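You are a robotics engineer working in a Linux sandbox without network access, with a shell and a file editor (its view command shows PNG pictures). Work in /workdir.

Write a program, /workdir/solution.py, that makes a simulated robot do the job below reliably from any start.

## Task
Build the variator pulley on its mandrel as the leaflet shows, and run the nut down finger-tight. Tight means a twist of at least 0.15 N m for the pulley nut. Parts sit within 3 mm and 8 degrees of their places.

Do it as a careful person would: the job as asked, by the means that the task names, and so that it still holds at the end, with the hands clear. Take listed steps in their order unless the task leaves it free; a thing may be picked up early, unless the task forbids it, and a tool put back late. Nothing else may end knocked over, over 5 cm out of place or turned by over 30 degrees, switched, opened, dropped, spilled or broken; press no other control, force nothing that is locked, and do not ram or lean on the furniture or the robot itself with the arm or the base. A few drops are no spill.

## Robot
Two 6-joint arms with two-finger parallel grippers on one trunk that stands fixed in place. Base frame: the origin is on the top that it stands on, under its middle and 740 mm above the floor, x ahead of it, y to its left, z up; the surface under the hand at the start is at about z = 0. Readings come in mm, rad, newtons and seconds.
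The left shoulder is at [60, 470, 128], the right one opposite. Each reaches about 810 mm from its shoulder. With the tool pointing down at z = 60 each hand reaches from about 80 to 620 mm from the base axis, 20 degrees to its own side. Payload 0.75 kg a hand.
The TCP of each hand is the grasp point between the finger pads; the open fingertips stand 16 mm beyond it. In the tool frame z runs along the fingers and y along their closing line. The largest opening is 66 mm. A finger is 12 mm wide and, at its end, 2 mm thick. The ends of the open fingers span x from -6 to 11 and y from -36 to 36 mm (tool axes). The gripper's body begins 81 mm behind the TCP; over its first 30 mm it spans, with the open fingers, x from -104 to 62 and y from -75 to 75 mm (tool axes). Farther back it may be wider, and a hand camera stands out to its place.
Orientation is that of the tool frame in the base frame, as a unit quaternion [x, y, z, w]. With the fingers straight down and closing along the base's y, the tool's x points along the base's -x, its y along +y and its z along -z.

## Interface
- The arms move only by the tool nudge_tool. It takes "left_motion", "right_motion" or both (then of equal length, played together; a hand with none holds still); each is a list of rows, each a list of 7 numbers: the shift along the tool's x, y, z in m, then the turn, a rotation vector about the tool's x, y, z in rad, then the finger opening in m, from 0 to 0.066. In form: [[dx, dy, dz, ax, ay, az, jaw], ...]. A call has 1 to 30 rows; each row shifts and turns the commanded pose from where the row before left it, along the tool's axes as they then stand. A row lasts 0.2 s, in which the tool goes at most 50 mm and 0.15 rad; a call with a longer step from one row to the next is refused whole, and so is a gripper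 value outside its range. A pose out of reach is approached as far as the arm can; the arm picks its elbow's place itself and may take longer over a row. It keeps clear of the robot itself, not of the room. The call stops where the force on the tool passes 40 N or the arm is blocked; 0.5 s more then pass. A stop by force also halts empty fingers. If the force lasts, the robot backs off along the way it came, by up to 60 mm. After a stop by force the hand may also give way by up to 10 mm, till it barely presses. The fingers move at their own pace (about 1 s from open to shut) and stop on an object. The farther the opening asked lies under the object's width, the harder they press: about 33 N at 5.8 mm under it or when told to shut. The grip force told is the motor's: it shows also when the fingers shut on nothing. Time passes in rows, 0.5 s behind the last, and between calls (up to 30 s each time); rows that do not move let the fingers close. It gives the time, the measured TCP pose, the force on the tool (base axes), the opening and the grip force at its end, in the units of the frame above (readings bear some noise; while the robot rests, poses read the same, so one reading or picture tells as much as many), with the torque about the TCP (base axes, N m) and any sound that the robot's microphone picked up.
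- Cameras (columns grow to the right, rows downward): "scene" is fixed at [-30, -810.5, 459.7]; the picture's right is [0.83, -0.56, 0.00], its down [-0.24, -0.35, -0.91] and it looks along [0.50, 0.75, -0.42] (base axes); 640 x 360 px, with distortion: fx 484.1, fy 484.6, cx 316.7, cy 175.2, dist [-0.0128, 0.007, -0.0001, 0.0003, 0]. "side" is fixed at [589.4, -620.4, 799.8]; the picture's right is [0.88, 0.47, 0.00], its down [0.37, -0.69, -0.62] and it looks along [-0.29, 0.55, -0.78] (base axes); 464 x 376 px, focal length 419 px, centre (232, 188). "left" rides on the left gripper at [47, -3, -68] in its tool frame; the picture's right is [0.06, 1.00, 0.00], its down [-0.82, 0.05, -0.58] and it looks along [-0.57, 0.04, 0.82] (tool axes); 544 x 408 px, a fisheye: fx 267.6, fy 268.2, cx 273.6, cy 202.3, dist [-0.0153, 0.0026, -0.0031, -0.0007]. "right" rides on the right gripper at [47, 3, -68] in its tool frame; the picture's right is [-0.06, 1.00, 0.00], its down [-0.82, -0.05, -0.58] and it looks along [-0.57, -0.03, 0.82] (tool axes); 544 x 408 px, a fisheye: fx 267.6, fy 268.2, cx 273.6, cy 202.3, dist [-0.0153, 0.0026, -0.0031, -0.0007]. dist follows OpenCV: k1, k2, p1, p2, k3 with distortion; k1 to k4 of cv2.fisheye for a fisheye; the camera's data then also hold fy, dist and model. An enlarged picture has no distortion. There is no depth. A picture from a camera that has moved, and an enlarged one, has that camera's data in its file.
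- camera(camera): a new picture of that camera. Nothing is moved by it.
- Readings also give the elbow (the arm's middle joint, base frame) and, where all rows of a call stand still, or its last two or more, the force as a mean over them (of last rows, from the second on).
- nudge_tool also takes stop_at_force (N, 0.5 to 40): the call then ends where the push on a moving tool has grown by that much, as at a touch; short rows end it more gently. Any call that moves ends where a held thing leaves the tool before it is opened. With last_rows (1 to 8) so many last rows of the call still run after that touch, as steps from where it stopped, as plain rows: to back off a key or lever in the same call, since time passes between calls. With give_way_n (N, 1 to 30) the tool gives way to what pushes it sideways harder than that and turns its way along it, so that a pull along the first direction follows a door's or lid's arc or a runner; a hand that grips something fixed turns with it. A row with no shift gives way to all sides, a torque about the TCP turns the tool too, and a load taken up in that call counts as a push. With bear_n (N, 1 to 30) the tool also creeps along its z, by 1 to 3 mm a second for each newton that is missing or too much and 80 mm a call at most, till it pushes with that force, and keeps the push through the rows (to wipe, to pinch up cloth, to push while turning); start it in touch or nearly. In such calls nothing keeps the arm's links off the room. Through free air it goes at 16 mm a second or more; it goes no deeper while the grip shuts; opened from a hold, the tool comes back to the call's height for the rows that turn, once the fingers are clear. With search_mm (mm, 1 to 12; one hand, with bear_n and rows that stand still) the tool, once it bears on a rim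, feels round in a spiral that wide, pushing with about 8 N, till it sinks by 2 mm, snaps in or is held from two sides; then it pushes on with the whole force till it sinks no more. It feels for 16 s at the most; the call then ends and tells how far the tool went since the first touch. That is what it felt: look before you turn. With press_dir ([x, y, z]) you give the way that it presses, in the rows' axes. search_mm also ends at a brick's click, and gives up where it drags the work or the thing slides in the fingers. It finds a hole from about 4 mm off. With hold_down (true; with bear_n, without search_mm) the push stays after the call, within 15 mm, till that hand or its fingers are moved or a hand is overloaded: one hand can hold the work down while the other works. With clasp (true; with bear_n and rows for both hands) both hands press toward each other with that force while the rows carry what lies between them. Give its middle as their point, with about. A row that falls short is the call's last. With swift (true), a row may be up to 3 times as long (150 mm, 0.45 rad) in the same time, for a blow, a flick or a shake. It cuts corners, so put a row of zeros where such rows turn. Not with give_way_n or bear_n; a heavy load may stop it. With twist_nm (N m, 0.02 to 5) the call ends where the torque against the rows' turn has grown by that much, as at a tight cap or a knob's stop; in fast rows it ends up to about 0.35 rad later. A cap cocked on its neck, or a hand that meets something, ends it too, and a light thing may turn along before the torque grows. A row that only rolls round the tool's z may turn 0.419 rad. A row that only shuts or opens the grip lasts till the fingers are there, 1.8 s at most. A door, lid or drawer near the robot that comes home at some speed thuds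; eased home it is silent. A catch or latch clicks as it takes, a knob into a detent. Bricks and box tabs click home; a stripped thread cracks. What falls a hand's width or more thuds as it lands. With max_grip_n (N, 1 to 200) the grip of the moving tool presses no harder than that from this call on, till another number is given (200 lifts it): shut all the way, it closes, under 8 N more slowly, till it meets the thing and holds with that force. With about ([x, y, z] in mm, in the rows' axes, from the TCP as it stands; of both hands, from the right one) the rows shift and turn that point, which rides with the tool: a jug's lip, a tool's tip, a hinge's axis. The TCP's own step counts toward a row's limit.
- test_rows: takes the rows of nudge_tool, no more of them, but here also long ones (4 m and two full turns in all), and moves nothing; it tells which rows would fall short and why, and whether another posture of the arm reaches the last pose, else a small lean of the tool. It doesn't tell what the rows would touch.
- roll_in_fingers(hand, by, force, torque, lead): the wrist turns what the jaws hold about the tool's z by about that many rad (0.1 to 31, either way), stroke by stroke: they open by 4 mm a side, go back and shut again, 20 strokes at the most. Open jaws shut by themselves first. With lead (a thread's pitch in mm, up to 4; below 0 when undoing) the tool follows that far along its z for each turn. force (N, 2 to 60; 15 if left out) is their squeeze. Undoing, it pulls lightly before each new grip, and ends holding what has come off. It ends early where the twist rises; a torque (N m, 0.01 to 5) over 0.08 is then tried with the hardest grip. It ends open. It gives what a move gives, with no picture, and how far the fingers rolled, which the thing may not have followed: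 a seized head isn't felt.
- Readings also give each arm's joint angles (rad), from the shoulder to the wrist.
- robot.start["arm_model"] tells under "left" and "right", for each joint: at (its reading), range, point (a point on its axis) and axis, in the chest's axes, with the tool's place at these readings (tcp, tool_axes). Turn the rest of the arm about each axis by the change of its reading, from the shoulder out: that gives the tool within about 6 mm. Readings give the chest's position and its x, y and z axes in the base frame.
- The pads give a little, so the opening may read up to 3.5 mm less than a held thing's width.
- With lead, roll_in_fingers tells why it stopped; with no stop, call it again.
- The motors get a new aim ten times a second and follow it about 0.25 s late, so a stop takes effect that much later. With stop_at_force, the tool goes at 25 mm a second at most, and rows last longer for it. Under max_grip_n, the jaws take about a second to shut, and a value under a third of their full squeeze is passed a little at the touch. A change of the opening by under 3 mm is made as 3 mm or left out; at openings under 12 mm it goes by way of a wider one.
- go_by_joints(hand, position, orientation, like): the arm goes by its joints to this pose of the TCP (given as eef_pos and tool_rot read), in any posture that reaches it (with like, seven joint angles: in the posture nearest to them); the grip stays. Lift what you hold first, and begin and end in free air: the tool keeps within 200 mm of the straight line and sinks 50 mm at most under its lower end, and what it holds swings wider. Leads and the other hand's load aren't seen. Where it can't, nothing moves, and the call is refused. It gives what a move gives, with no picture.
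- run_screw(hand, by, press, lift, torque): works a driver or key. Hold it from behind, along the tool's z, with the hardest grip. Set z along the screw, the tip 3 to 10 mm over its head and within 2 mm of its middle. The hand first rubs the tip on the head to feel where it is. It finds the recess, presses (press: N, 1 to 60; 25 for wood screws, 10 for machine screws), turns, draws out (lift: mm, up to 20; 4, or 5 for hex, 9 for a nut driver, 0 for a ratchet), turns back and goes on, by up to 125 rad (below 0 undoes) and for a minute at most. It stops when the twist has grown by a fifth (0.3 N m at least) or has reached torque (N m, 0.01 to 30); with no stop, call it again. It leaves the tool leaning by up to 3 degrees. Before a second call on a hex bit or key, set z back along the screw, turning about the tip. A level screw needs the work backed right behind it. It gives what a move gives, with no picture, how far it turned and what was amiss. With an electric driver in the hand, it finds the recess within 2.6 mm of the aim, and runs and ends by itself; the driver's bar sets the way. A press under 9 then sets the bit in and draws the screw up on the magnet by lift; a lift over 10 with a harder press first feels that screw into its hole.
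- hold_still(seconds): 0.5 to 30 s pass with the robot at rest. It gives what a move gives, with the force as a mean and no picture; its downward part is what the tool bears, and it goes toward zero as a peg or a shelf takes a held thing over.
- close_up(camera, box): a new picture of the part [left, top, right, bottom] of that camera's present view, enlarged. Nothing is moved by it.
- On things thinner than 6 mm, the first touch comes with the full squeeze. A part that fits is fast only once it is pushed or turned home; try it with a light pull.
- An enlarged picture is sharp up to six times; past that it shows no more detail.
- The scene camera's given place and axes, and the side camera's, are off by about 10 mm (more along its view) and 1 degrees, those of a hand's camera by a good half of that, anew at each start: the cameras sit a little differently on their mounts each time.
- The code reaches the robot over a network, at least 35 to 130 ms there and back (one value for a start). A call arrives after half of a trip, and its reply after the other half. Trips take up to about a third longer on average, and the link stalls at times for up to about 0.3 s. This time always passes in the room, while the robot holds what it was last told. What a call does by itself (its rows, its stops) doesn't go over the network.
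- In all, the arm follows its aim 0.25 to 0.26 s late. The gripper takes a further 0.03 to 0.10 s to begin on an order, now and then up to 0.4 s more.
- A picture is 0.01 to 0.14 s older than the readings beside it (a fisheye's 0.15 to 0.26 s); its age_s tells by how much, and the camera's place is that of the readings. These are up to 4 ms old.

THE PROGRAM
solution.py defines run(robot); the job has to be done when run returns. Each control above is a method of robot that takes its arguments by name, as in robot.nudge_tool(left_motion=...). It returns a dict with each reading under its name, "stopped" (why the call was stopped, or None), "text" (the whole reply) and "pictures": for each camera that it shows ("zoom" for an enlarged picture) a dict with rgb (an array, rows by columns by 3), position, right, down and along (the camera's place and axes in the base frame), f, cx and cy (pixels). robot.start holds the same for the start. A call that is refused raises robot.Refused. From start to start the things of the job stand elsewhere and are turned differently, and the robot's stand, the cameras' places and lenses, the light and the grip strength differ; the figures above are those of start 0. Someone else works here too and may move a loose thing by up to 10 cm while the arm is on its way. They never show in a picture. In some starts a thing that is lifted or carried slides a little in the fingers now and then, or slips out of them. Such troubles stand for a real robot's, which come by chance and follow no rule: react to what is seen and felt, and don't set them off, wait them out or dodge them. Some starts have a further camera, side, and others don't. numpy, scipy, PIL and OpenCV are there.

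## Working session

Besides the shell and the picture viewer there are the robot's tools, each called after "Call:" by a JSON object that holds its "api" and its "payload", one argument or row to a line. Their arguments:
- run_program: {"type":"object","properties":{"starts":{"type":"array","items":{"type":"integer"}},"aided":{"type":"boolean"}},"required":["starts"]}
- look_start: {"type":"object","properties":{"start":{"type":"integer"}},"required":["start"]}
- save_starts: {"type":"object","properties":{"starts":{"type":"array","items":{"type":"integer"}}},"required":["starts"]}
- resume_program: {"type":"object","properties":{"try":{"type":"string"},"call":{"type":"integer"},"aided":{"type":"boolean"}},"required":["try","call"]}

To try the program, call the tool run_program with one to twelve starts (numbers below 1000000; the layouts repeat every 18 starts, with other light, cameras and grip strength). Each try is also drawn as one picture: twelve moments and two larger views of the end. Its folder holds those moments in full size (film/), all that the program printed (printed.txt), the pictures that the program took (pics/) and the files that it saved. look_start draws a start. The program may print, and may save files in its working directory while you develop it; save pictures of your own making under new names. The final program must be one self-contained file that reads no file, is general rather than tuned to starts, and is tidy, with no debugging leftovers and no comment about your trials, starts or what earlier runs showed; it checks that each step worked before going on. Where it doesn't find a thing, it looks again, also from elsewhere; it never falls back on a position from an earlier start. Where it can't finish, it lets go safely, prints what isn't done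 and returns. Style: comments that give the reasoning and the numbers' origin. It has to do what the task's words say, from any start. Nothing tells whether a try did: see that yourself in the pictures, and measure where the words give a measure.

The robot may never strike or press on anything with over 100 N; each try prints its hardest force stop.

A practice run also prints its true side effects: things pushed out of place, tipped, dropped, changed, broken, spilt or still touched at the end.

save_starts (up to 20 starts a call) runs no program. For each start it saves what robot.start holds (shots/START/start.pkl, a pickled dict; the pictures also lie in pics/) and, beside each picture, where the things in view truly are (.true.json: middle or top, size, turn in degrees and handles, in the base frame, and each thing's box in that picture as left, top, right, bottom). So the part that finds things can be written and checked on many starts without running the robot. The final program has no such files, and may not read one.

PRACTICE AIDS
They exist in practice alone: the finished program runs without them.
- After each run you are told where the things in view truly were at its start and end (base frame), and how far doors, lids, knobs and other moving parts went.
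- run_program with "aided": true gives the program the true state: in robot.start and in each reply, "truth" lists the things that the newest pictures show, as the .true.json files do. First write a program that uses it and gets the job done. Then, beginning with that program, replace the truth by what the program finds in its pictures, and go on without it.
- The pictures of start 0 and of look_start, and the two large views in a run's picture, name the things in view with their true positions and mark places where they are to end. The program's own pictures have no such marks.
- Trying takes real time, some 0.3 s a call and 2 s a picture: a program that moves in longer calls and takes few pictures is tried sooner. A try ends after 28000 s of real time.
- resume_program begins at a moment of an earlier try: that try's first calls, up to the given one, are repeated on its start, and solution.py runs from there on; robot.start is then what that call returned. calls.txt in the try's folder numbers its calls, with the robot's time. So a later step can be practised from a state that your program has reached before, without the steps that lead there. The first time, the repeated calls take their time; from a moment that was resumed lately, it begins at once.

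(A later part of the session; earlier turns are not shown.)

```bash
cd /workdir; cat src/a_geom.py src/d_kin.py src/e_arm.py
```

```text
import collections
import contextlib
import functools
import itertools
import math

import cv2
import numpy as np
from scipy.optimize import least_squares
from scipy.spatial.transform import Rotation

DEG = math.pi / 180
X, Y, Z = np.eye(3)
inv = np.linalg.inv


# --------------------------------------------------------------------------
# Poses are 4x4 matrices; lengths are in mm.
# --------------------------------------------------------------------------

def rot(vector):
    return cv2.Rodrigues(np.asarray(vector, float))[0]


def rotvec(matrix):
    m = matrix
    sine = np.array([m[2, 1] - m[1, 2], m[0, 2] - m[2, 0], m[1, 0] - m[0, 1]]) / 2
    cosine, size = (m[0, 0] + m[1, 1] + m[2, 2] - 1) / 2, math.sqrt(sine @ sine)
    if cosine < -0.99:
        return Rotation.from_matrix(m[:3, :3]).as_rotvec()
    return sine * (math.atan2(size, cosine) / size if size > 1e-12 else 1.0)


def spin(axis, angles):
    """Rotation matrices round one axis by an angle or an array of them."""
    x, y, z = axis
    cross = np.array([[0, -z, y], [z, 0, -x], [-y, x, 0]])
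    angles = np.asarray(angles)[..., None, None]
    return np.eye(3) + np.sin(angles) * cross + (1 - np.cos(angles)) * (cross @ cross)


def pose(position=(0, 0, 0), rotation=np.eye(3)):
    """A pose, or a stack of them if positions or rotations come as stacks."""
    out = np.zeros(np.broadcast_shapes(np.shape(position)[:-1], np.shape(rotation)[:-2]) + (4, 4))
    out[..., :3, :3], out[..., :3, 3], out[..., 3, 3] = rotation, position, 1
    return out


def turned(vector, about=(0, 0, 0)):
    """The pose that turns by a rotation vector round a point."""
    rotation = rot(vector)
    return pose(about - rotation @ about, rotation)


def upright(position, yaw=0.0):
    return pose(position, spin(Z, yaw))


def raised(p, height):
    return pose(Z * height) @ p


def apply(p, points):
    return np.asarray(points, float) @ p[:3, :3].T + p[:3, 3]


def unit(v):
    v = np.asarray(v, float)
    return v / (np.linalg.norm(v, axis=-1, keepdims=True) + 1e-12)


def norm(v):
    return float(np.linalg.norm(v))


def wrap(angle, period=2 * math.pi):
    return (angle + period / 2) % period - period / 2


def heading(v):
    return math.atan2(v[1], v[0])


def polar(radius, angle, z=0.0):
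    return np.array([radius * math.cos(angle), radius * math.sin(angle), z])


def angle_between(a, b):
    return math.acos(np.clip(unit(a) @ unit(b), -1, 1))


def swing(a, b):
    """Rotation vector of the shortest turn from direction a to direction b."""
    return unit(np.cross(a, b)) * angle_between(a, b)


def difference(a, b):
    """Shift and turn, in the outer axes, that lead from pose b to pose a."""
    return np.r_[a[:3, 3] - b[:3, 3], rotvec(a[:3, :3] @ b[:3, :3].T)]


def displaced(p, step):
    return pose(p[:3, 3] + step[:3], rot(step[3:]) @ p[:3, :3])


# --------------------------------------------------------------------------
# Shapes: triangles that hide things, and edges that show in a picture.
# --------------------------------------------------------------------------

NOTHING = np.zeros((0, 3, 3))


class Shape:
    def __init__(self):
        self.triangles = NOTHING
        self.points = np.zeros((0, 3))
        self.tangents = np.zeros((0, 3))
        self.cylinders = []

    def line(self, a, b, step=1.0):
        a, b = np.asarray(a, float), np.asarray(b, float)
        count = max(1, round(norm(b - a) / step))
        share = (np.arange(count)[:, None] + 0.5) / count
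        return self._edge(a + share * (b - a), np.tile(unit(b - a), (count, 1)))

    def outline(self, corners, step=1.0):
        for a, b in zip(corners, np.roll(corners, -1, axis=0)):
            self.line(a, b, step)
        return self

    def circle(self, radius, z, step=1.0, start=0.0, end=2 * math.pi):
        count = max(3, round((end - start) * radius / step))
        a = start + (end - start) * (np.arange(count) + 0.5) / count
        return self._edge(np.c_[radius * np.cos(a), radius * np.sin(a), np.full(count, z)],
                          np.c_[-np.sin(a), np.cos(a), np.zeros(count)])

    def flanks(self, radius, low, high, step=1.0):
        """The two outline edges of a cylinder round z; they depend on the view."""
        self.cylinders.append((radius, np.arange(low + step / 2, high, step)))
        return self

    def lathe(self, profile, sides=24):
        """Surface of revolution round z through the (radius, z) points."""
        a = np.arange(sides) * 2 * math.pi / sides
        rings = [np.c_[r * np.cos(a), r * np.sin(a), np.full(sides, z)] for r, z in profile]
        for lower, upper in zip(rings, rings[1:]):
            self._band(lower, upper)
        return self

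    def block(self, lower, upper):
        """Solid between two convex polygons with matching corners."""
        lower, upper = np.asarray(lower, float), np.asarray(upper, float)
        self._band(lower, upper)
        for cap in (lower, upper):
            self._faces([cap[[0, i, i + 1]] for i in range(1, len(cap) - 1)])
        return self

    def box(self, low, high):
        (x0, y0, z0), (x1, y1, z1) = low, high
        return self.block(rectangle(x0, x1, y0, y1, z0), rectangle(x0, x1, y0, y1, z1))

    def add(self, other, placement, edges=True):
        self._faces(apply(placement, other.triangles))
        if not edges:
            return self
        if placement[2, 2] > 0.999 and norm(placement[:2, 3]) < 0.5:
            self.cylinders += [(radius, heights + placement[2, 3]) for radius, heights in other.cylinders]
        return self._edge(apply(placement, other.points), other.tangents @ placement[:3, :3].T)

    def samples(self, eye):
        """Edge points and their directions for an eye given in the shape's own frame."""
        points, tangents = [self.points], [self.tangents]
        reach = math.hypot(eye[0], eye[1])
        for radius, heights in self.cylinders:
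            if reach > 1.5 * radius:
                for side in (-1, 1):
                    foot = polar(radius, heading(eye) + side * math.acos(radius / reach))
                    points.append(foot + heights[:, None] * Z)
                    tangents.append(np.tile(Z, (len(heights), 1)))
        return np.vstack(points), np.vstack(tangents)

    def _edge(self, points, tangents):
        self.points = np.vstack([self.points, points])
        self.tangents = np.vstack([self.tangents, tangents])
        return self

    def _faces(self, triangles):
        self.triangles = np.concatenate([self.triangles, np.reshape(triangles, (-1, 3, 3))])

    def _band(self, lower, upper):
        lower_next, upper_next = np.roll(lower, -1, axis=0), np.roll(upper, -1, axis=0)
        self._faces(np.stack([lower, lower_next, upper_next], axis=1))
        self._faces(np.stack([lower, upper_next, upper], axis=1))


def rectangle(x0, x1, y0, y1, z):
    return np.array([[x0, y0, z], [x1, y0, z], [x1, y1, z], [x0, y1, z]], float)


def hexagon(radius, z):
    return np.array([polar(radius, i * 60 * DEG, z) for i in range(6)])


def first_hit(eye, rays, triangles):
    """Distance along each unit ray to the nearest triangle (inf where there is none)."""
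    if not len(triangles) or not len(rays):
        return np.full(len(rays), np.inf)
    a, b, c = np.moveaxis(triangles - eye, 1, 0)
    walls = [np.cross(a, b), np.cross(b, c), np.cross(c, a)]
    volume = np.einsum('ij,ij->i', a, walls[1])
    u, v, w = (np.float32(rays) @ np.float32(wall.T * np.sign(volume)) for wall in walls)
    ray, face = np.nonzero((u > 0) & (v > 0) & (w > 0))
    out = np.full(len(rays), np.inf)
    np.minimum.at(out, ray, np.abs(volume[face]) / (u[ray, face] + v[ray, face] + w[ray, face]))
    return out


# --------------------------------------------------------------------------
# The arm's geometry: a two-link arm on a turntable, with a ball wrist.
# --------------------------------------------------------------------------

BASE, SHOULDER, ELBOW, FOREARM, WRIST, ROLL = range(6)
MOVING = [0, 1, 3, 4, 5, 6]               # the readings list seven joints; the third is fixed
LEAST_BEND = 0.36   # rad; a straighter elbow's friction reads as a force near the robot's 40 N stop
BASE_LIMIT = 1.338  # rad; turned farther, the robot finds that the arm would meet its body
ELBOW_LIMIT = 595   # in y; a wall runs along the table's left end, an arm's width beyond that
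LIMIT_MARGIN = np.array([0.012, 0.1, 0.1, 0.2, 0.1, 0.2])


class Chain:
    """Kinematics of one arm. Angles count the same way for both; the left one's readings are mirrored."""

    def __init__(self, start, side):
        model = start['arm_model'][side]
        points = np.array(model['point'])[MOVING]
        mirror = np.sign(model['axis'][0][2])
        self.signs = np.array([mirror, 1, 1, mirror, 1, mirror])
        self.limits = np.array(model['range'])[MOVING]
        self.limits[BASE] = -BASE_LIMIT, BASE_LIMIT
        self.limits[WRIST, 0] = 0       # a straight wrist can't follow sideways steps
        self.offsets = np.zeros(6)      # true joint angles less their readings
        self.shoulder = points[SHOULDER] + start['chest position']
        base, shoulder = (np.array(model['at'])[MOVING] * self.signs)[:2]
        self.upper = (spin(Z, base) @ spin(Y, shoulder)).T @ (points[ELBOW] - points[SHOULDER]) * (1, 0, 1)
        self.straight = math.atan2(self.upper[0], self.upper[2])    # the elbow's angle when it is straight
        self.lower = norm(points[WRIST] - points[ELBOW])
        self.hand = norm(model['tcp'] - points[WRIST])

    def links(self, q):
        """The tool's pose, and a point on each joint's axis and that axis."""
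        table = spin(Z, q[BASE])
        elbow = self.shoulder + table @ spin(Y, q[SHOULDER]) @ self.upper
        forearm = table @ spin(Y, q[SHOULDER] + q[ELBOW]) @ spin(Z, q[FOREARM])
        wrist = elbow + self.lower * forearm[:, 2]
        tool = forearm @ spin(Y, q[WRIST]) @ spin(Z, q[ROLL])
        return (pose(wrist + self.hand * tool[:, 2], tool),
                np.array([self.shoulder, self.shoulder, elbow, wrist, wrist, wrist]),
                np.array([Z, table[:, 1], table[:, 1], forearm[:, 2], forearm[:, 1], tool[:, 2]]))

    def forward(self, q):
        return self.links(q)[0]

    def jacobian(self, q):
        tool, points, axes = self.links(q)
        return tool, np.vstack([np.cross(axes, tool[:3, 3] - points).T, axes.T])

    def inverse(self, tools):
        """Joint angles with the elbow up, for a pose or a stack of them; nan where out of reach."""
        x, y, z = np.moveaxis(tools[..., :3, 3] - self.hand * tools[..., :3, 2] - self.shoulder, -1, 0)
        upper = norm(self.upper)
        cosine = (x * x + y * y + z * z - upper ** 2 - self.lower ** 2) / (2 * upper * self.lower)
        base, bend = np.arctan2(y, x), np.arccos(np.where(abs(cosine) <= 1, cosine, np.nan))
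        shoulder = (np.arctan2(np.hypot(x, y), z) - self.straight
                    - np.arctan2(self.lower * np.sin(bend), upper + self.lower * np.cos(bend)))
        elbow = bend + self.straight
        m = spin(Y, -shoulder - elbow) @ spin(Z, -base) @ tools[..., :3, :3]
        return np.stack([base, shoulder, elbow, np.arctan2(m[..., 1, 2], m[..., 0, 2]),
                         np.arccos(np.clip(m[..., 2, 2], -1, 1)), np.arctan2(m[..., 2, 1], -m[..., 2, 0])], axis=-1)

    def reaching(self, tool):
        """Joint angles that put the TCP there, leaning the tool outward if the arm is too short otherwise."""
        upper = norm(self.upper)
        longest = math.sqrt(upper ** 2 + self.lower ** 2 + 2 * upper * self.lower * math.cos(LEAST_BEND))
        out = tool[:3, 3] - self.shoulder
        cosine = (out @ out + self.hand ** 2 - longest ** 2) / (2 * norm(out) * self.hand)
        lean = angle_between(tool[:3, 2], out) - math.acos(np.clip(cosine, -1, 1))
        if lean > 0:
            tool = turned(unit(np.cross(tool[:3, 2], out)) * lean, tool[:3, 3]) @ tool
        return self.inverse(tool)

    def allows(self, q, margins=1):
        read, room = q - self.offsets, margins * LIMIT_MARGIN
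        elbow = self.shoulder[1] + self.upper[2] * np.sin(q[..., SHOULDER]) * np.sin(q[..., BASE])
        return (np.all((read > self.limits[:, 0] + room) & (read < self.limits[:, 1] - room), axis=-1)
                & (elbow < ELBOW_LIMIT - 10 * margins))

    def strain(self, tools):
        """How awkward poses are: 0 for an easy one with the fingers straight down, inf if out of reach."""
        q = self.inverse(tools)
        bend = q[..., ELBOW] - self.straight
        lean = np.arccos(np.clip(-tools[..., 2, 2], -1, 1))
        strain = (lean / (30 * DEG)) ** 2 + (np.maximum(0.9 - bend, 0) / 0.3) ** 2 + (q[..., ROLL] / 3) ** 4
        return np.where(self.allows(q, 2.2) & (bend > LEAST_BEND + 0.08), strain, np.inf)


# --------------------------------------------------------------------------
# Driving an arm whose joints stick. A joint comes to rest at the edge of a
# friction band behind its aim, so the aim is put that far ahead of it.
# --------------------------------------------------------------------------

BAND_MIDDLE = np.array([0, -20.5, -7, 0, -2, 0]) / 1000     # rad, as the joints show it in slow ramps
BAND_HALF = np.array([2.8, 14.5, 7, 1.5, 3, 2.5]) / 1000
BAND_REACH = 500    # mm out to the wrist at which the shoulder has that band; it grows with the weight's lever
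STANDS_STILL = np.array([0.4, 0.4, 1, 1.5, 0.8, 2]) / 1000  # smaller steps are not worth asking for
ROW_SHIFT, ROW_TURN = 45.0, 0.147                          # just inside the limits of one row
FULL_OPENING = 66.0


class Arm:
    def __init__(self, robot, side):
        self.robot, self.side, self.chain = robot, side, Chain(robot.start, side)
        self.trim = np.zeros(6)         # what the friction model has been missing lately
        self.edge = np.array([1.0, -1, 1, 1, 1, 1])
        self.take(robot.start)
        self.opening = FULL_OPENING
        self.resynchronise()

    def read(self, name):
        return self.reply[f'{self.side}_{name}']

    def take(self, reply):
        self.reply = reply
        self.stated = pose(self.read('eef_pos'), Rotation.from_quat(self.read('tool_rot')).as_matrix())
        # The angles read to about 0.4 mrad and the position to 0.1 mm; together they are finer.
        angles = np.array(self.read('joint angles'))[MOVING] * self.chain.signs
        tool, jacobian = self.chain.jacobian(angles)
        lever = jacobian[:3] / 0.1
        self.angles = angles + np.linalg.solve(lever.T @ lever + np.eye(6) / 0.0004 ** 2,
                                               lever.T @ (self.stated[:3, 3] - tool[:3, 3]) / 0.1)

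    @property
    def q(self):
        return self.angles + self.chain.offsets

    @property
    def tool(self):
        return self.chain.forward(self.q)

    def resynchronise(self):
        """Rows are steps from a commanded pose that is never told, so command a known one."""
        self.command, self.aim = self.stated, self.angles
        with contextlib.suppress(self.robot.Refused):
            self.take(self.robot.go_by_joints(hand=self.side, position=self.read('eef_pos'),
                                              orientation=self.read('tool_rot'), like=self.read('joint angles')))

    def send(self, aims, **options):
        """Command these joint angles one after another. Tells whether the arm was left to do so."""
        rows = []
        for aim in aims:
            step = difference(self.chain.forward(aim), self.command)
            count = max(1, math.ceil(norm(step[:3]) / ROW_SHIFT), math.ceil(norm(step[3:]) / ROW_TURN))
            for between in np.linspace(self.aim, aim, count + 1)[1:]:
                command = self.chain.forward(between)
                row, self.command = inv(self.command) @ command, command
                rows.append(np.r_[row[:3, 3] / 1000, rotvec(row), self.opening / 1000].tolist())
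            self.aim = aim
        for first in range(0, len(rows), 30):
            self.take(self.robot.nudge_tool(**{f'{self.side}_motion': rows[first:first + 30]}, **options))
            if self.reply['stopped']:
                self.command, self.aim = self.stated, self.angles
                return False
            if any('out of reach' in key for key in self.reply):
                say('  REACH', self.aim, [(key, value) for key, value in self.reply.items() if 'out of reach' in key])  # DBG
                self.resynchronise()
                return False
        return True

    def follow(self, path, rest=0, learn=True, start=None, **options):
        """Take the true joint angles along a path, then stand still for so many rows."""
        aims, aim, anchor = [], self.aim, self.q if start is None else start
        asked = np.zeros(6, bool)
        for q in path:
            moves = np.abs(q - anchor) > STANDS_STILL
            self.edge = np.where(moves, np.sign(q - anchor), self.edge)
            anchor, asked = np.where(moves, q, anchor), asked | moves
            lead = BAND_MIDDLE + self.edge * BAND_HALF
            lead[SHOULDER] *= norm((self.chain.links(q)[1][WRIST] - self.chain.shoulder)[:2]) / BAND_REACH
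            aim = np.where(moves, q - self.chain.offsets + lead + self.trim, aim)
            aim[BASE] = np.clip(aim[BASE], *self.chain.limits[BASE])
            aims.append(aim)
        before, aim_before = self.angles, self.aim  # DBG
        done = self.send(aims + [aim] * rest, **options)
        ARMLOG.append((self.side, before, aim_before, np.array(aims), np.array(path) - self.chain.offsets, self.angles, done, learn, rest, self.read('contact_force'), getattr(self, 'load', None) and self.load.kind.name, self.edge, self.trim))  # DBG
        if done and learn:
            self.trim = np.clip(self.trim + 0.6 * asked * (anchor - self.q), -0.03, 0.03)
        return done
```

```bash
cd /workdir; cat src/c_parts.py src/h_calibrate.py
```

```text
# --------------------------------------------------------------------------
# The things, as measured from enlarged pictures. A part has z along its axis
# (or up, as it is built in) and its origin at the middle of its foot.
# --------------------------------------------------------------------------

SEAT_Z = 44.4          # top of the fixed face's cone, on which the bush stands
TIP_Z = 101.9          # end of the mandrel's thread
BUSH_HEIGHT = 33.0
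PLATE_HEIGHT = 10.6
WASHER_HEIGHT = 3.0
TRAY_Z, BAR_Y = 8.0, -64.0     # a tray's thickness; the place of the bar across the narrow one
RIB_TOP = 38.0         # above the sliding face's foot, like its rim
TIP = pose((3.3, 0, 16), rot(Y * 4.05 * DEG))   # middle of the fingers' ends, and their lean, in the tool


def post_shape():
    """The round part of the mandrel: the fixed face, the shaft and its thread."""
    shape = Shape().lathe([(0, 29.3), (56, 29.3), (56, 32.2), (40, 36.2), (6.85, SEAT_Z)], 32)
    shape.lathe([(6.85, SEAT_Z), (6.85, 86.6), (5.95, 87.6), (5.95, 100.4), (4.9, TIP_Z), (0, TIP_Z)], 16)
    shape.circle(56, 32.2, 2.5).circle(56, 29.3, 5).circle(6.85, SEAT_Z).circle(4.9, TIP_Z, 0.6)
    return shape.flanks(6.85, 46, 86).flanks(5.95, 89, 100, 0.7)


def bolt_shape(z):
    return Shape().block(hexagon(4.2, z), hexagon(4.2, z + 3.5)).outline(hexagon(4.2, z + 3.5), 1.4)


def mandrel_shape():
    """The whole mandrel. Its blue base has edges only, because parts may stand on it."""
    shape = post_shape()
    for sx, sy in itertools.product((-1, 1), repeat=2):
        shape.add(bolt_shape(10), upright((sx * 53, sy * 63, 0), 90 * DEG))
    for side in (-1, 1):
        shape.line((side * 64.6, -62, 9.3), (side * 64.6, 62, 9.3), 3)
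        shape.line((-52, side * 74.8, 9.3), (52, side * 74.8, 9.3), 3)
    return shape


def bush_shape():
    h = BUSH_HEIGHT
    shape = Shape().lathe([(7.05, 0), (9.2, 0), (10, 0.9), (10, h - 0.9), (9.2, h), (7.05, h), (7.05, 0)])
    for rim, end in ((0.9, 0), (h - 0.9, h)):
        shape.circle(10, rim, 0.7).circle(9.2, end, 0.7).circle(7.05, end, 0.5)
    return shape.flanks(10, 1, h - 1, 0.5)


def face_shape():
    """The sliding face, with a rib on x and the roller channels at 30, 90, ... degrees."""
    shape = Shape().lathe([(14, 0), (56, 10), (56, 12.6), (48, 12.6), (48, RIB_TOP), (44.6, RIB_TOP),
                           (44.6, 18.2), (17.6, 12)], 36)
    shape.lathe([(17.6, 12), (17.6, 24.2), (14, 24.2), (14, 31.2), (11.2, 31.2), (10.16, 30.2), (10.16, 0), (14, 0)])
    shape.circle(56, 12.6, 3).circle(48, RIB_TOP, 2).circle(44.6, RIB_TOP, 2)
    shape.circle(14, 31.2).circle(11.2, 31.2).circle(17.6, 24.2, 2).circle(14, 24.2, 2)

    def wedge(channel, z):
        half = (43.3 - 2 * channel) * math.tan(30 * DEG)
        return np.array([(2 * channel, 0, z), (43.3, -half, z), (43.3, half, z)])

    wall = Shape().block(wedge(7.62, 12), wedge(7.62, 21.2)).block(wedge(8.62, 21.2), wedge(8.62, 22.2))
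    point, left, right = wedge(8.62, 22.2)
    wall.line(point, left, 1.5).line(point, right, 1.5)
    rib = Shape().box((36.4, -2, 22.2), (44.6, 2, 36.1))
    rib.block(rectangle(36.4, 44.6, -2, 2, 36.1), rectangle(36.4, 44.6, -1.07, 1.07, RIB_TOP))
    rib.line((36.4, -1.07, RIB_TOP), (36.4, 1.07, RIB_TOP), 0.4)
    for side in (-1, 1):
        rib.line((36.4, side * 2, 36.1), (44.6, side * 2, 36.1), 0.7)
        rib.line((36.4, side * 1.07, RIB_TOP), (44.6, side * 1.07, RIB_TOP), 0.7)
        rib.line((36.4, side * 2, 22.2), (36.4, side * 2, 36.1), 0.7)
    for i in range(6):
        shape.add(wall, turned(Z * i * 60 * DEG))
    for i in range(3):
        shape.add(rib, turned(Z * i * 120 * DEG))
    return shape


def plate_shape():
    """The ramp plate, with a notch on x."""
    radius, thick, half, bottom = 43.7, 2.5, 5.73, 31.2
    gap, mouth = math.asin(half / radius), math.sqrt(radius ** 2 - half ** 2)
    sector = np.array([polar(radius, a) for a in np.linspace(gap, 120 * DEG - gap, 10)]
                      + [polar(9, 90 * DEG - 9.5 * DEG), polar(9, 30 * DEG + 9.5 * DEG)])
    third = Shape().block(sector, sector + Z * thick).box((7.15, -half, 0), (bottom, half, thick))
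    third.circle(radius, thick, 1.5, gap, 120 * DEG - gap).circle(radius, 0, 3, gap, 120 * DEG - gap)
    for z in (0, thick):
        third.line((bottom, -half, z), (bottom, half, z), 0.7)
        for side in (-1, 1):
            third.line((bottom, side * half, z), (mouth, side * half, z), 0.7)
    pad = Shape().box((17.5, -5.1, thick), (38.7, 5.1, 3.9)).outline(rectangle(17.5, 38.7, -5.1, 5.1, 3.9), 3)
    shape = Shape().lathe([(12, 0), (12, PLATE_HEIGHT), (7.15, PLATE_HEIGHT), (7.15, 0)])
    for i in range(3):
        shape.add(third, turned(Z * i * 120 * DEG))
    for i in range(6):
        shape.add(pad, turned(Z * (30 + i * 60) * DEG))
    return shape.circle(12, PLATE_HEIGHT, 0.7).circle(7.15, PLATE_HEIGHT, 0.5).circle(12, thick)


def roller_shape():
    """A roller, with its origin in its middle."""
    shape = Shape().lathe([(0, -7), (8.2, -7), (9, -6.2), (9, 6.2), (8.2, 7), (0, 7)], 20).flanks(9, -6, 6, 0.35)
    for end in (-1, 1):
        shape.circle(9, end * 6.2, 0.7).circle(8.2, end * 7, 0.7).circle(6.6, end * 7.1).circle(3, end * 7.1)
    return shape


def guide_shape():
    """A slide guide: a head 11 x 16 on a back and two legs with tapered ends. The slot for the rib is open toward x."""
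    back, seam, front, slot, leg, neck = -5.5, -1.5, 5.5, 2.32, 5.08, 9.7
    shape = Shape().box((back, -8, 13), (front, 8, 20)).box((back, -8, neck), (seam, 8, 13))
    shape.box((back, -leg, 2), (seam, leg, neck))
    shape.block(rectangle(-4.4, seam, -3.85, 3.85, 0), rectangle(back, seam, -leg, leg, 2))
    shape.outline(rectangle(back, front, -8, 8, 20), 0.5)
    for s in (-1, 1):
        shape.box((seam, s * slot, neck), (front, s * 8, 13)).box((seam, s * slot, 2), (front, s * leg, neck))
        shape.block(rectangle(seam, front, s * 2.95, s * 3.85, 0), rectangle(seam, front, s * slot, s * leg, 2))
        # Only the seams tell front from back when it is seen from above.
        for track in ([(back, 8, 20), (back, 8, neck), (front, 8, neck), (front, 8, 20)],
                      [(back, 8, neck), (back, 0, neck)], [(front, 8, neck), (front, slot, neck)],
                      [(seam, 0, 20), (seam, 8, 20), (seam, 8, neck)], [(seam, 8, 13), (front, 8, 13), (front, 0, 13)],
                      [(back, leg, neck), (back, leg, 2), (-4.4, 3.85, 0), (-4.4, 0, 0)],
                      [(back, leg, 2), (back, 0, 2)],
                      [(front, leg, neck), (front, leg, 2), (front, 3.85, 0), (-4.4, 3.85, 0)],
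                      [(front, slot, 13), (front, slot, 2), (front, 2.95, 0)]):
            corners = np.array(track) * (1, s, 1)
            for a, b in zip(corners, corners[1:]):
                shape.line(a, b, 0.55)
    return shape


def washer_shape():
    h = WASHER_HEIGHT
    shape = Shape().lathe([(6.35, 0.45), (6.8, 0), (15, 0), (15, h), (6.8, h), (6.35, h - 0.45), (6.35, 0.45)])
    for side, bore in ((0, 0.45), (h, h - 0.45)):
        shape.circle(15, side, 0.6).circle(6.8, side, 1.5).circle(6.35, bore, 0.6)
    return shape


def nut_shape():
    """The flange nut, with corners on x and flats 19 mm apart across y."""
    shape = Shape().lathe([(6.14, 14), (6.14, 0), (12.5, 0), (12.5, 2.1), (9.5, 2.1)])
    shape.block(hexagon(10.95, 2.1), hexagon(10.95, 13.9)).outline(hexagon(10.6, 14), 0.5)
    for corner in hexagon(10.95, 0):
        shape.line(corner + Z * 2.1, corner + Z * 13.5, 0.7)
    shape.outline(hexagon(10.95, 2.1)).circle(12.5, 2.1, 0.7).circle(12.5, 0, 0.7)
    return shape.circle(6.14, 14, 0.5).circle(6.14, 0, 0.5)


def tray_shape():
    """The narrow tray: a board with three pockets, and a bar with a peg that is meant for the washer."""
    shape = Shape()
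    boxes = [((-25, -107.5, 0), (25, 107.5, TRAY_Z), 3), ((-16, BAR_Y - 4, TRAY_Z), (16, BAR_Y + 4, 16), 1)]
    for y in (-14, 28, 70):
        boxes.append(((-8.8, y - 9.3, TRAY_Z), (8.8, y + 9.3, 12.3), 1))
        shape.outline(rectangle(-6.35, 6.35, y - 6.85, y + 6.85, 12.3))
    for low, high, step in boxes:
        shape.box(low, high)
        for z in (low[2], high[2]):
            shape.outline(rectangle(low[0], high[0], low[1], high[1], z), step)
    for side in (-1, 1):
        shape.add(bolt_shape(TRAY_Z), upright((side * 18, -side * 100.5, 0), 90 * DEG))
    return shape.add(Shape().lathe([(5.2, 16), (5.2, 18.4), (0, 18.4)]).circle(5.2, 18.4), pose(Y * BAR_Y))


def leaflet_shape():
    """The leaflet: an A3 sheet that leans back on a prop, with its origin in the middle of its foot."""
    shape = Shape()
    for low in np.arange(0, 1, 0.04):
        shape.block(rectangle(145 * low + 0.5, 193, -211, 211, 267 * low),
                    rectangle(145 * (low + 0.04) + 0.5, 193, -211, 211, 267 * (low + 0.04)))
    return shape.outline(np.array([(0, -211, 0), (0, 211, 0), (145, 211, 267), (145, -211, 267)]), 6)


def finger_ring(opening, side, back):
    """Corners of a finger's cross-section so far behind its end. The pads part a little toward the hand."""
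    half, inner = 5.05 + 0.28 * back, opening / 2 - 0.14 + 0.1 * back
    return apply(TIP, rectangle(-half, half, side * inner, side * (inner + 1.6 + 0.354 * back), -back))


def fingers_shape(opening):
    shape = Shape()
    for side in (-1, 1):
        end, middle = finger_ring(opening, side, 0), finger_ring(opening, side, 45)
        shape.block(end, finger_ring(opening, side, 70)).outline(end, 0.4)
        for a, b in zip(end, middle):
            shape.line(a, b)
        window = finger_ring(opening, side, 17.7)[:2].mean(axis=0)   # point of the opening in the pad
        for share in (0.285, 0.715):
            shape.line(window, middle[0] + (middle[1] - middle[0]) * share)
    return shape


def grips(point, width, tilts, closings=(Y,), deeper=0.0, floor=-np.inf):
    """Tool poses in a part's frame, each with the width that it holds.

    The fingers come from the part's top, tilted by so many degrees round the closing line.
    Their ends meet the point, or go a little deeper, but keep their corners above the floor.
    """
    turns = [spin(closing, tilt * DEG) @ np.column_stack([np.cross(closing, -Z), closing, -Z])
             for closing in closings for tilt in tilts]
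    tools = [pose(point, turn) @ pose(Z * deeper - TIP[:3, 3]) for turn in turns]
    return [(raised(tool, max(floor - apply(tool, finger_ring(width, 1, 0))[:, 2].min(), 0)), width) for tool in tools]


# Pale, warm and bright. Wood is warm by 0.4 and the mandrel's base by -0.45; steel mirrors the table.
METAL = (-0.1, -0.28, -9), (0.28, 0.28, 9)
PLASTIC = (0.03, -0.28, -0.1), (0.28, 0.28, 9)
YELLOW = (-0.3, 0.2, -9), (0.06, 9, 9)
SCARLET = (0.3, 0.5, -9), (9, 9, 9)


class Kind:
    """What is known of one sort of part.

    colour: the least and the most of the tints that it shows.
    rests: the directions in the part that can point up when it lies still; the first is as built in.
    order: in how many turns round its z it looks the same (0 if it is round).
    ends: whether it is the same with its ends swapped.
    steady: how many of the rests, from the first on, it can be set down in.
    final: how many of the holds, from the first on, it can be built in with.
    spare: by how many mm the fingers open wider than it, where they have room.
    """

    def __init__(self, name, count, shape, rests, order, holds=(), colour=METAL,
                 ends=False, steady=None, final=None, spare=8):
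        self.name, self.count, self.shape, self.order, self.colour, self.ends = name, count, shape, order, colour, ends
        self.rests, self.steady, self.final, self.spare = unit(rests), steady or len(rests), final or len(holds), spare
        self.grips, self.widths = np.array([g for g, _ in holds]), np.array([w for _, w in holds])
        self.corners = np.unique(shape.triangles.reshape(-1, 3).round(2), axis=0)
        self.middle = Z * (self.corners[:, 2].min() + self.corners[:, 2].max()) / 2
        self.radius = float(np.linalg.norm(self.corners - self.middle, axis=1).max())
        self.symmetries = upright((0, 0, 0), np.linspace(0, 2 * math.pi, order or 24, endpoint=False))
        if ends:
            self.symmetries = np.concatenate([self.symmetries, self.symmetries @ turned(Y * math.pi, self.middle)])

    def resting(self, up, place, step):
        """The unlike poses, step apart in yaw, with that direction up and the middle over a place on the ground."""
        if abs(up[2]) > 0.999:
            period = 2 * math.pi / self.order if self.order else step
        else:
            period = math.pi if self.ends and not up[2] else 2 * math.pi
        tipped = rot(swing(up, Z)) if up[2] > -0.999 else rot(Y * math.pi)
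        height = -((self.corners - self.middle) @ tipped[2]).min()
        turns = spin(Z, np.arange(0, period - 1e-6, step)) @ tipped
        return pose(place + Z * height - turns @ self.middle, turns)

    def equivalent(self, placement, like):
        """Of the poses that look the same as this one, the one that is turned most like another."""
        same = max(placement @ self.symmetries, key=lambda p: np.sum(p[:3, :3] * like[:3, :3]))
        return same if self.order else pose(same[:3, 3], rot(swing(like[:3, 2], same[:3, 2])) @ like[:3, :3])

    def mismatch(self, a, b):
        """How far apart two poses of such a part are: mm at its middle, and degrees."""
        return norm(apply(a, self.middle) - apply(b, self.middle)), norm(difference(self.equivalent(a, b), b)[3:]) / DEG


ROUND_HUB = [polar(1, i * 15 * DEG) for i in range(8)]     # a third of a turn is all that differs
ALL_ROUND = range(-180, 180, 10)
# The fingers' ends go as deep as they can, since a part may slide in them. On the sliding face
# they open so little that they come to stand on the step round its hub.
BUSH = Kind('steel bush', 1, bush_shape(), [Z, X], 0, grips(Z * 22, 20, range(-56, 57, 7)), ends=True)
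FACE = Kind('sliding face', 1, face_shape(), [Z], 3,
            grips(Z * 24.5, 28, range(-24, 25, 6), ROUND_HUB, floor=24.2), spare=5)
ROLLER = Kind('roller', 6, roller_shape(), [X, Z], 0, colour=SCARLET, ends=True,
              holds=[(pose(X * 2.5, np.column_stack([-Y, Z, -X])) @ pose(-TIP[:3, 3]), 14)]
              + grips(0 * Z, 18, range(-90, 91, 10), deeper=2), final=1)
PLATE = Kind('ramp plate', 1, plate_shape(), [Z], 3, grips(Z * 4.6, 24, range(-30, 31, 6), ROUND_HUB, floor=3.4))
GUIDE = Kind('slide guide', 3, guide_shape(), [Z, X, -X, Y, -Y, (0, 1, 0.36), (0, -1, 0.36), -Z], 1,
             grips(Z * 14.5, 16, ALL_ROUND, (Y, -Y)) + grips(Z * 14.5, 11, ALL_ROUND, (X, -X)), PLASTIC, steady=5)
WASHER = Kind('washer', 1, washer_shape(), [Z, (0.18, 0, 1)], 0, grips(-0.3 * Z, 30, range(-16, 9, 6), floor=-0.7),
              YELLOW, ends=True, steady=1)
# The nut goes on by its flats. Corners and flange serve to set it upright.
NUT = Kind('nut', 1, nut_shape(), [Z, (0, 1, -0.21), -Z], 6,
           grips(Z * 6.5, 19, (0, -8, 8, -16, 16, -30, 30, -45, 45), floor=4.5)
           + grips(Z * 8, 21.9, range(-60, 61, 10), (X,))
           + grips(Z * 1, 25, range(120, 241, 10), (X,), deeper=2), final=5)
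KINDS = [BUSH, FACE, ROLLER, PLATE, GUIDE, WASHER, NUT]     # in the leaflet's order
MANDREL = Kind('mandrel', 1, mandrel_shape(), [Z], 2)
TRAY = Kind('tray', 1, tray_shape(), [Z], 1)
LEAFLET = Kind('leaflet', 1, leaflet_shape(), [Z], 1)
POST = post_shape()


# --------------------------------------------------------------------------
# The joints read a few degrees off. Pictures of the mandrel from several
# postures tell by how much, and at the same time where the mandrel stands.
# --------------------------------------------------------------------------

OFFSET_SPREAD = np.array([1.0, 0.6, 0.6, 2.5, 2.5, 2.5]) * DEG
MOUNT_SPREAD = np.array([0.7, 0.7, 0.7, 0.3 * DEG, 0.3 * DEG, 0.3 * DEG])     # left after find_fingers
SIGHTING_SPREAD = np.array([0.6, 0.6, 0.6, 0.2 * DEG, 0.2 * DEG, 0.2 * DEG])


class Calibration:
    def __init__(self, hands, mandrel):
        self.hands, self.mandrel = hands, mandrel
        self.mounts = [hand.mount for hand in hands]
        self.sightings = []      # (hand's number, its joint readings, the mandrel's middle in its camera)

    def solve(self):
        def misfits(x):
            joints, mounts = x[3:].reshape(2, -1, 6)
            middle = upright((x[0], x[1], self.mandrel.kind.middle[2]), x[2])
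            seen = [difference(self.hands[i].chain.forward(angles + joints[i])
                               @ displaced(self.mounts[i], mounts[i]) @ there, middle) / SIGHTING_SPREAD
                    for i, angles, there in self.sightings]
            return np.r_[np.ravel(seen), np.ravel(joints / OFFSET_SPREAD), np.ravel(mounts / MOUNT_SPREAD)]

        start = np.r_[self.mandrel.pose[:2, 3], heading(self.mandrel.pose[:, 0]), np.zeros(24)]
        x = least_squares(misfits, start, loss='soft_l1', x_scale='jac').x
        self.mandrel.pose = upright((x[0], x[1], 0), x[2])
        for hand, mount, joints, step in zip(self.hands, self.mounts, *x[3:].reshape(2, -1, 6)):
            hand.chain.offsets, hand.mount = joints, displaced(mount, step)
        return misfits(x)

    def sight(self, hand, first):
        mandrel = self.mandrel
        view = hand.look(mandrel.middle - Z * 20, 140 if first else 95)
        depth = unit(mandrel.middle - view.eye)
        guesses = [pose(depth * d) @ mandrel.pose @ turned(Z * yaw * DEG)
                   for d in ((-24, -16, -8, 0, 8, 16, 24) if first else (-8, 0, 8)) for yaw in (-6, -3, 0, 3, 6)]
        fit = best_fits(view, MANDREL, guesses, [40, 40, 40, 4, 4, 4], 65 if first else 25)[0]
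        fit = fit_edges([Sight(view, MANDREL.shape)], fit.pose, [30, 30, 30, 4, 4, 4])
        say('sight', hand.side, round(fit.match, 2), difference(fit.pose, mandrel.pose) / [1, 1, 1, DEG, DEG, DEG])  # DBG
        if fit.match < 0.6:
            return False
        self.sightings.append((self.hands.index(hand), hand.angles,
                               inv(view.camera) @ fit.pose @ pose(mandrel.kind.middle)))
        self.solve()
        return True

    def run(self, hand, wanted=5):
        """Look from postures that are easy and unlike each other."""
        tried, good = [], 0
        while good < wanted and len(tried) < 3 * wanted:
            tools, strain, _ = hand.viewpoints(self.mandrel.middle - Z * 20, 225 if good else 270, self.mandrel)
            for earlier in tried:
                alike = np.sum(tools[:, :3, :3] * earlier, axis=(1, 2))
                strain = strain + 3 * np.exp(2 * (alike - 3))
            tried.append(tools[strain.argmin(), :3, :3])
            with contextlib.suppress(Setback):
                hand.travel(tools[strain.argmin()])
                good += self.sight(hand, first=not good)
        return good >= 3
```

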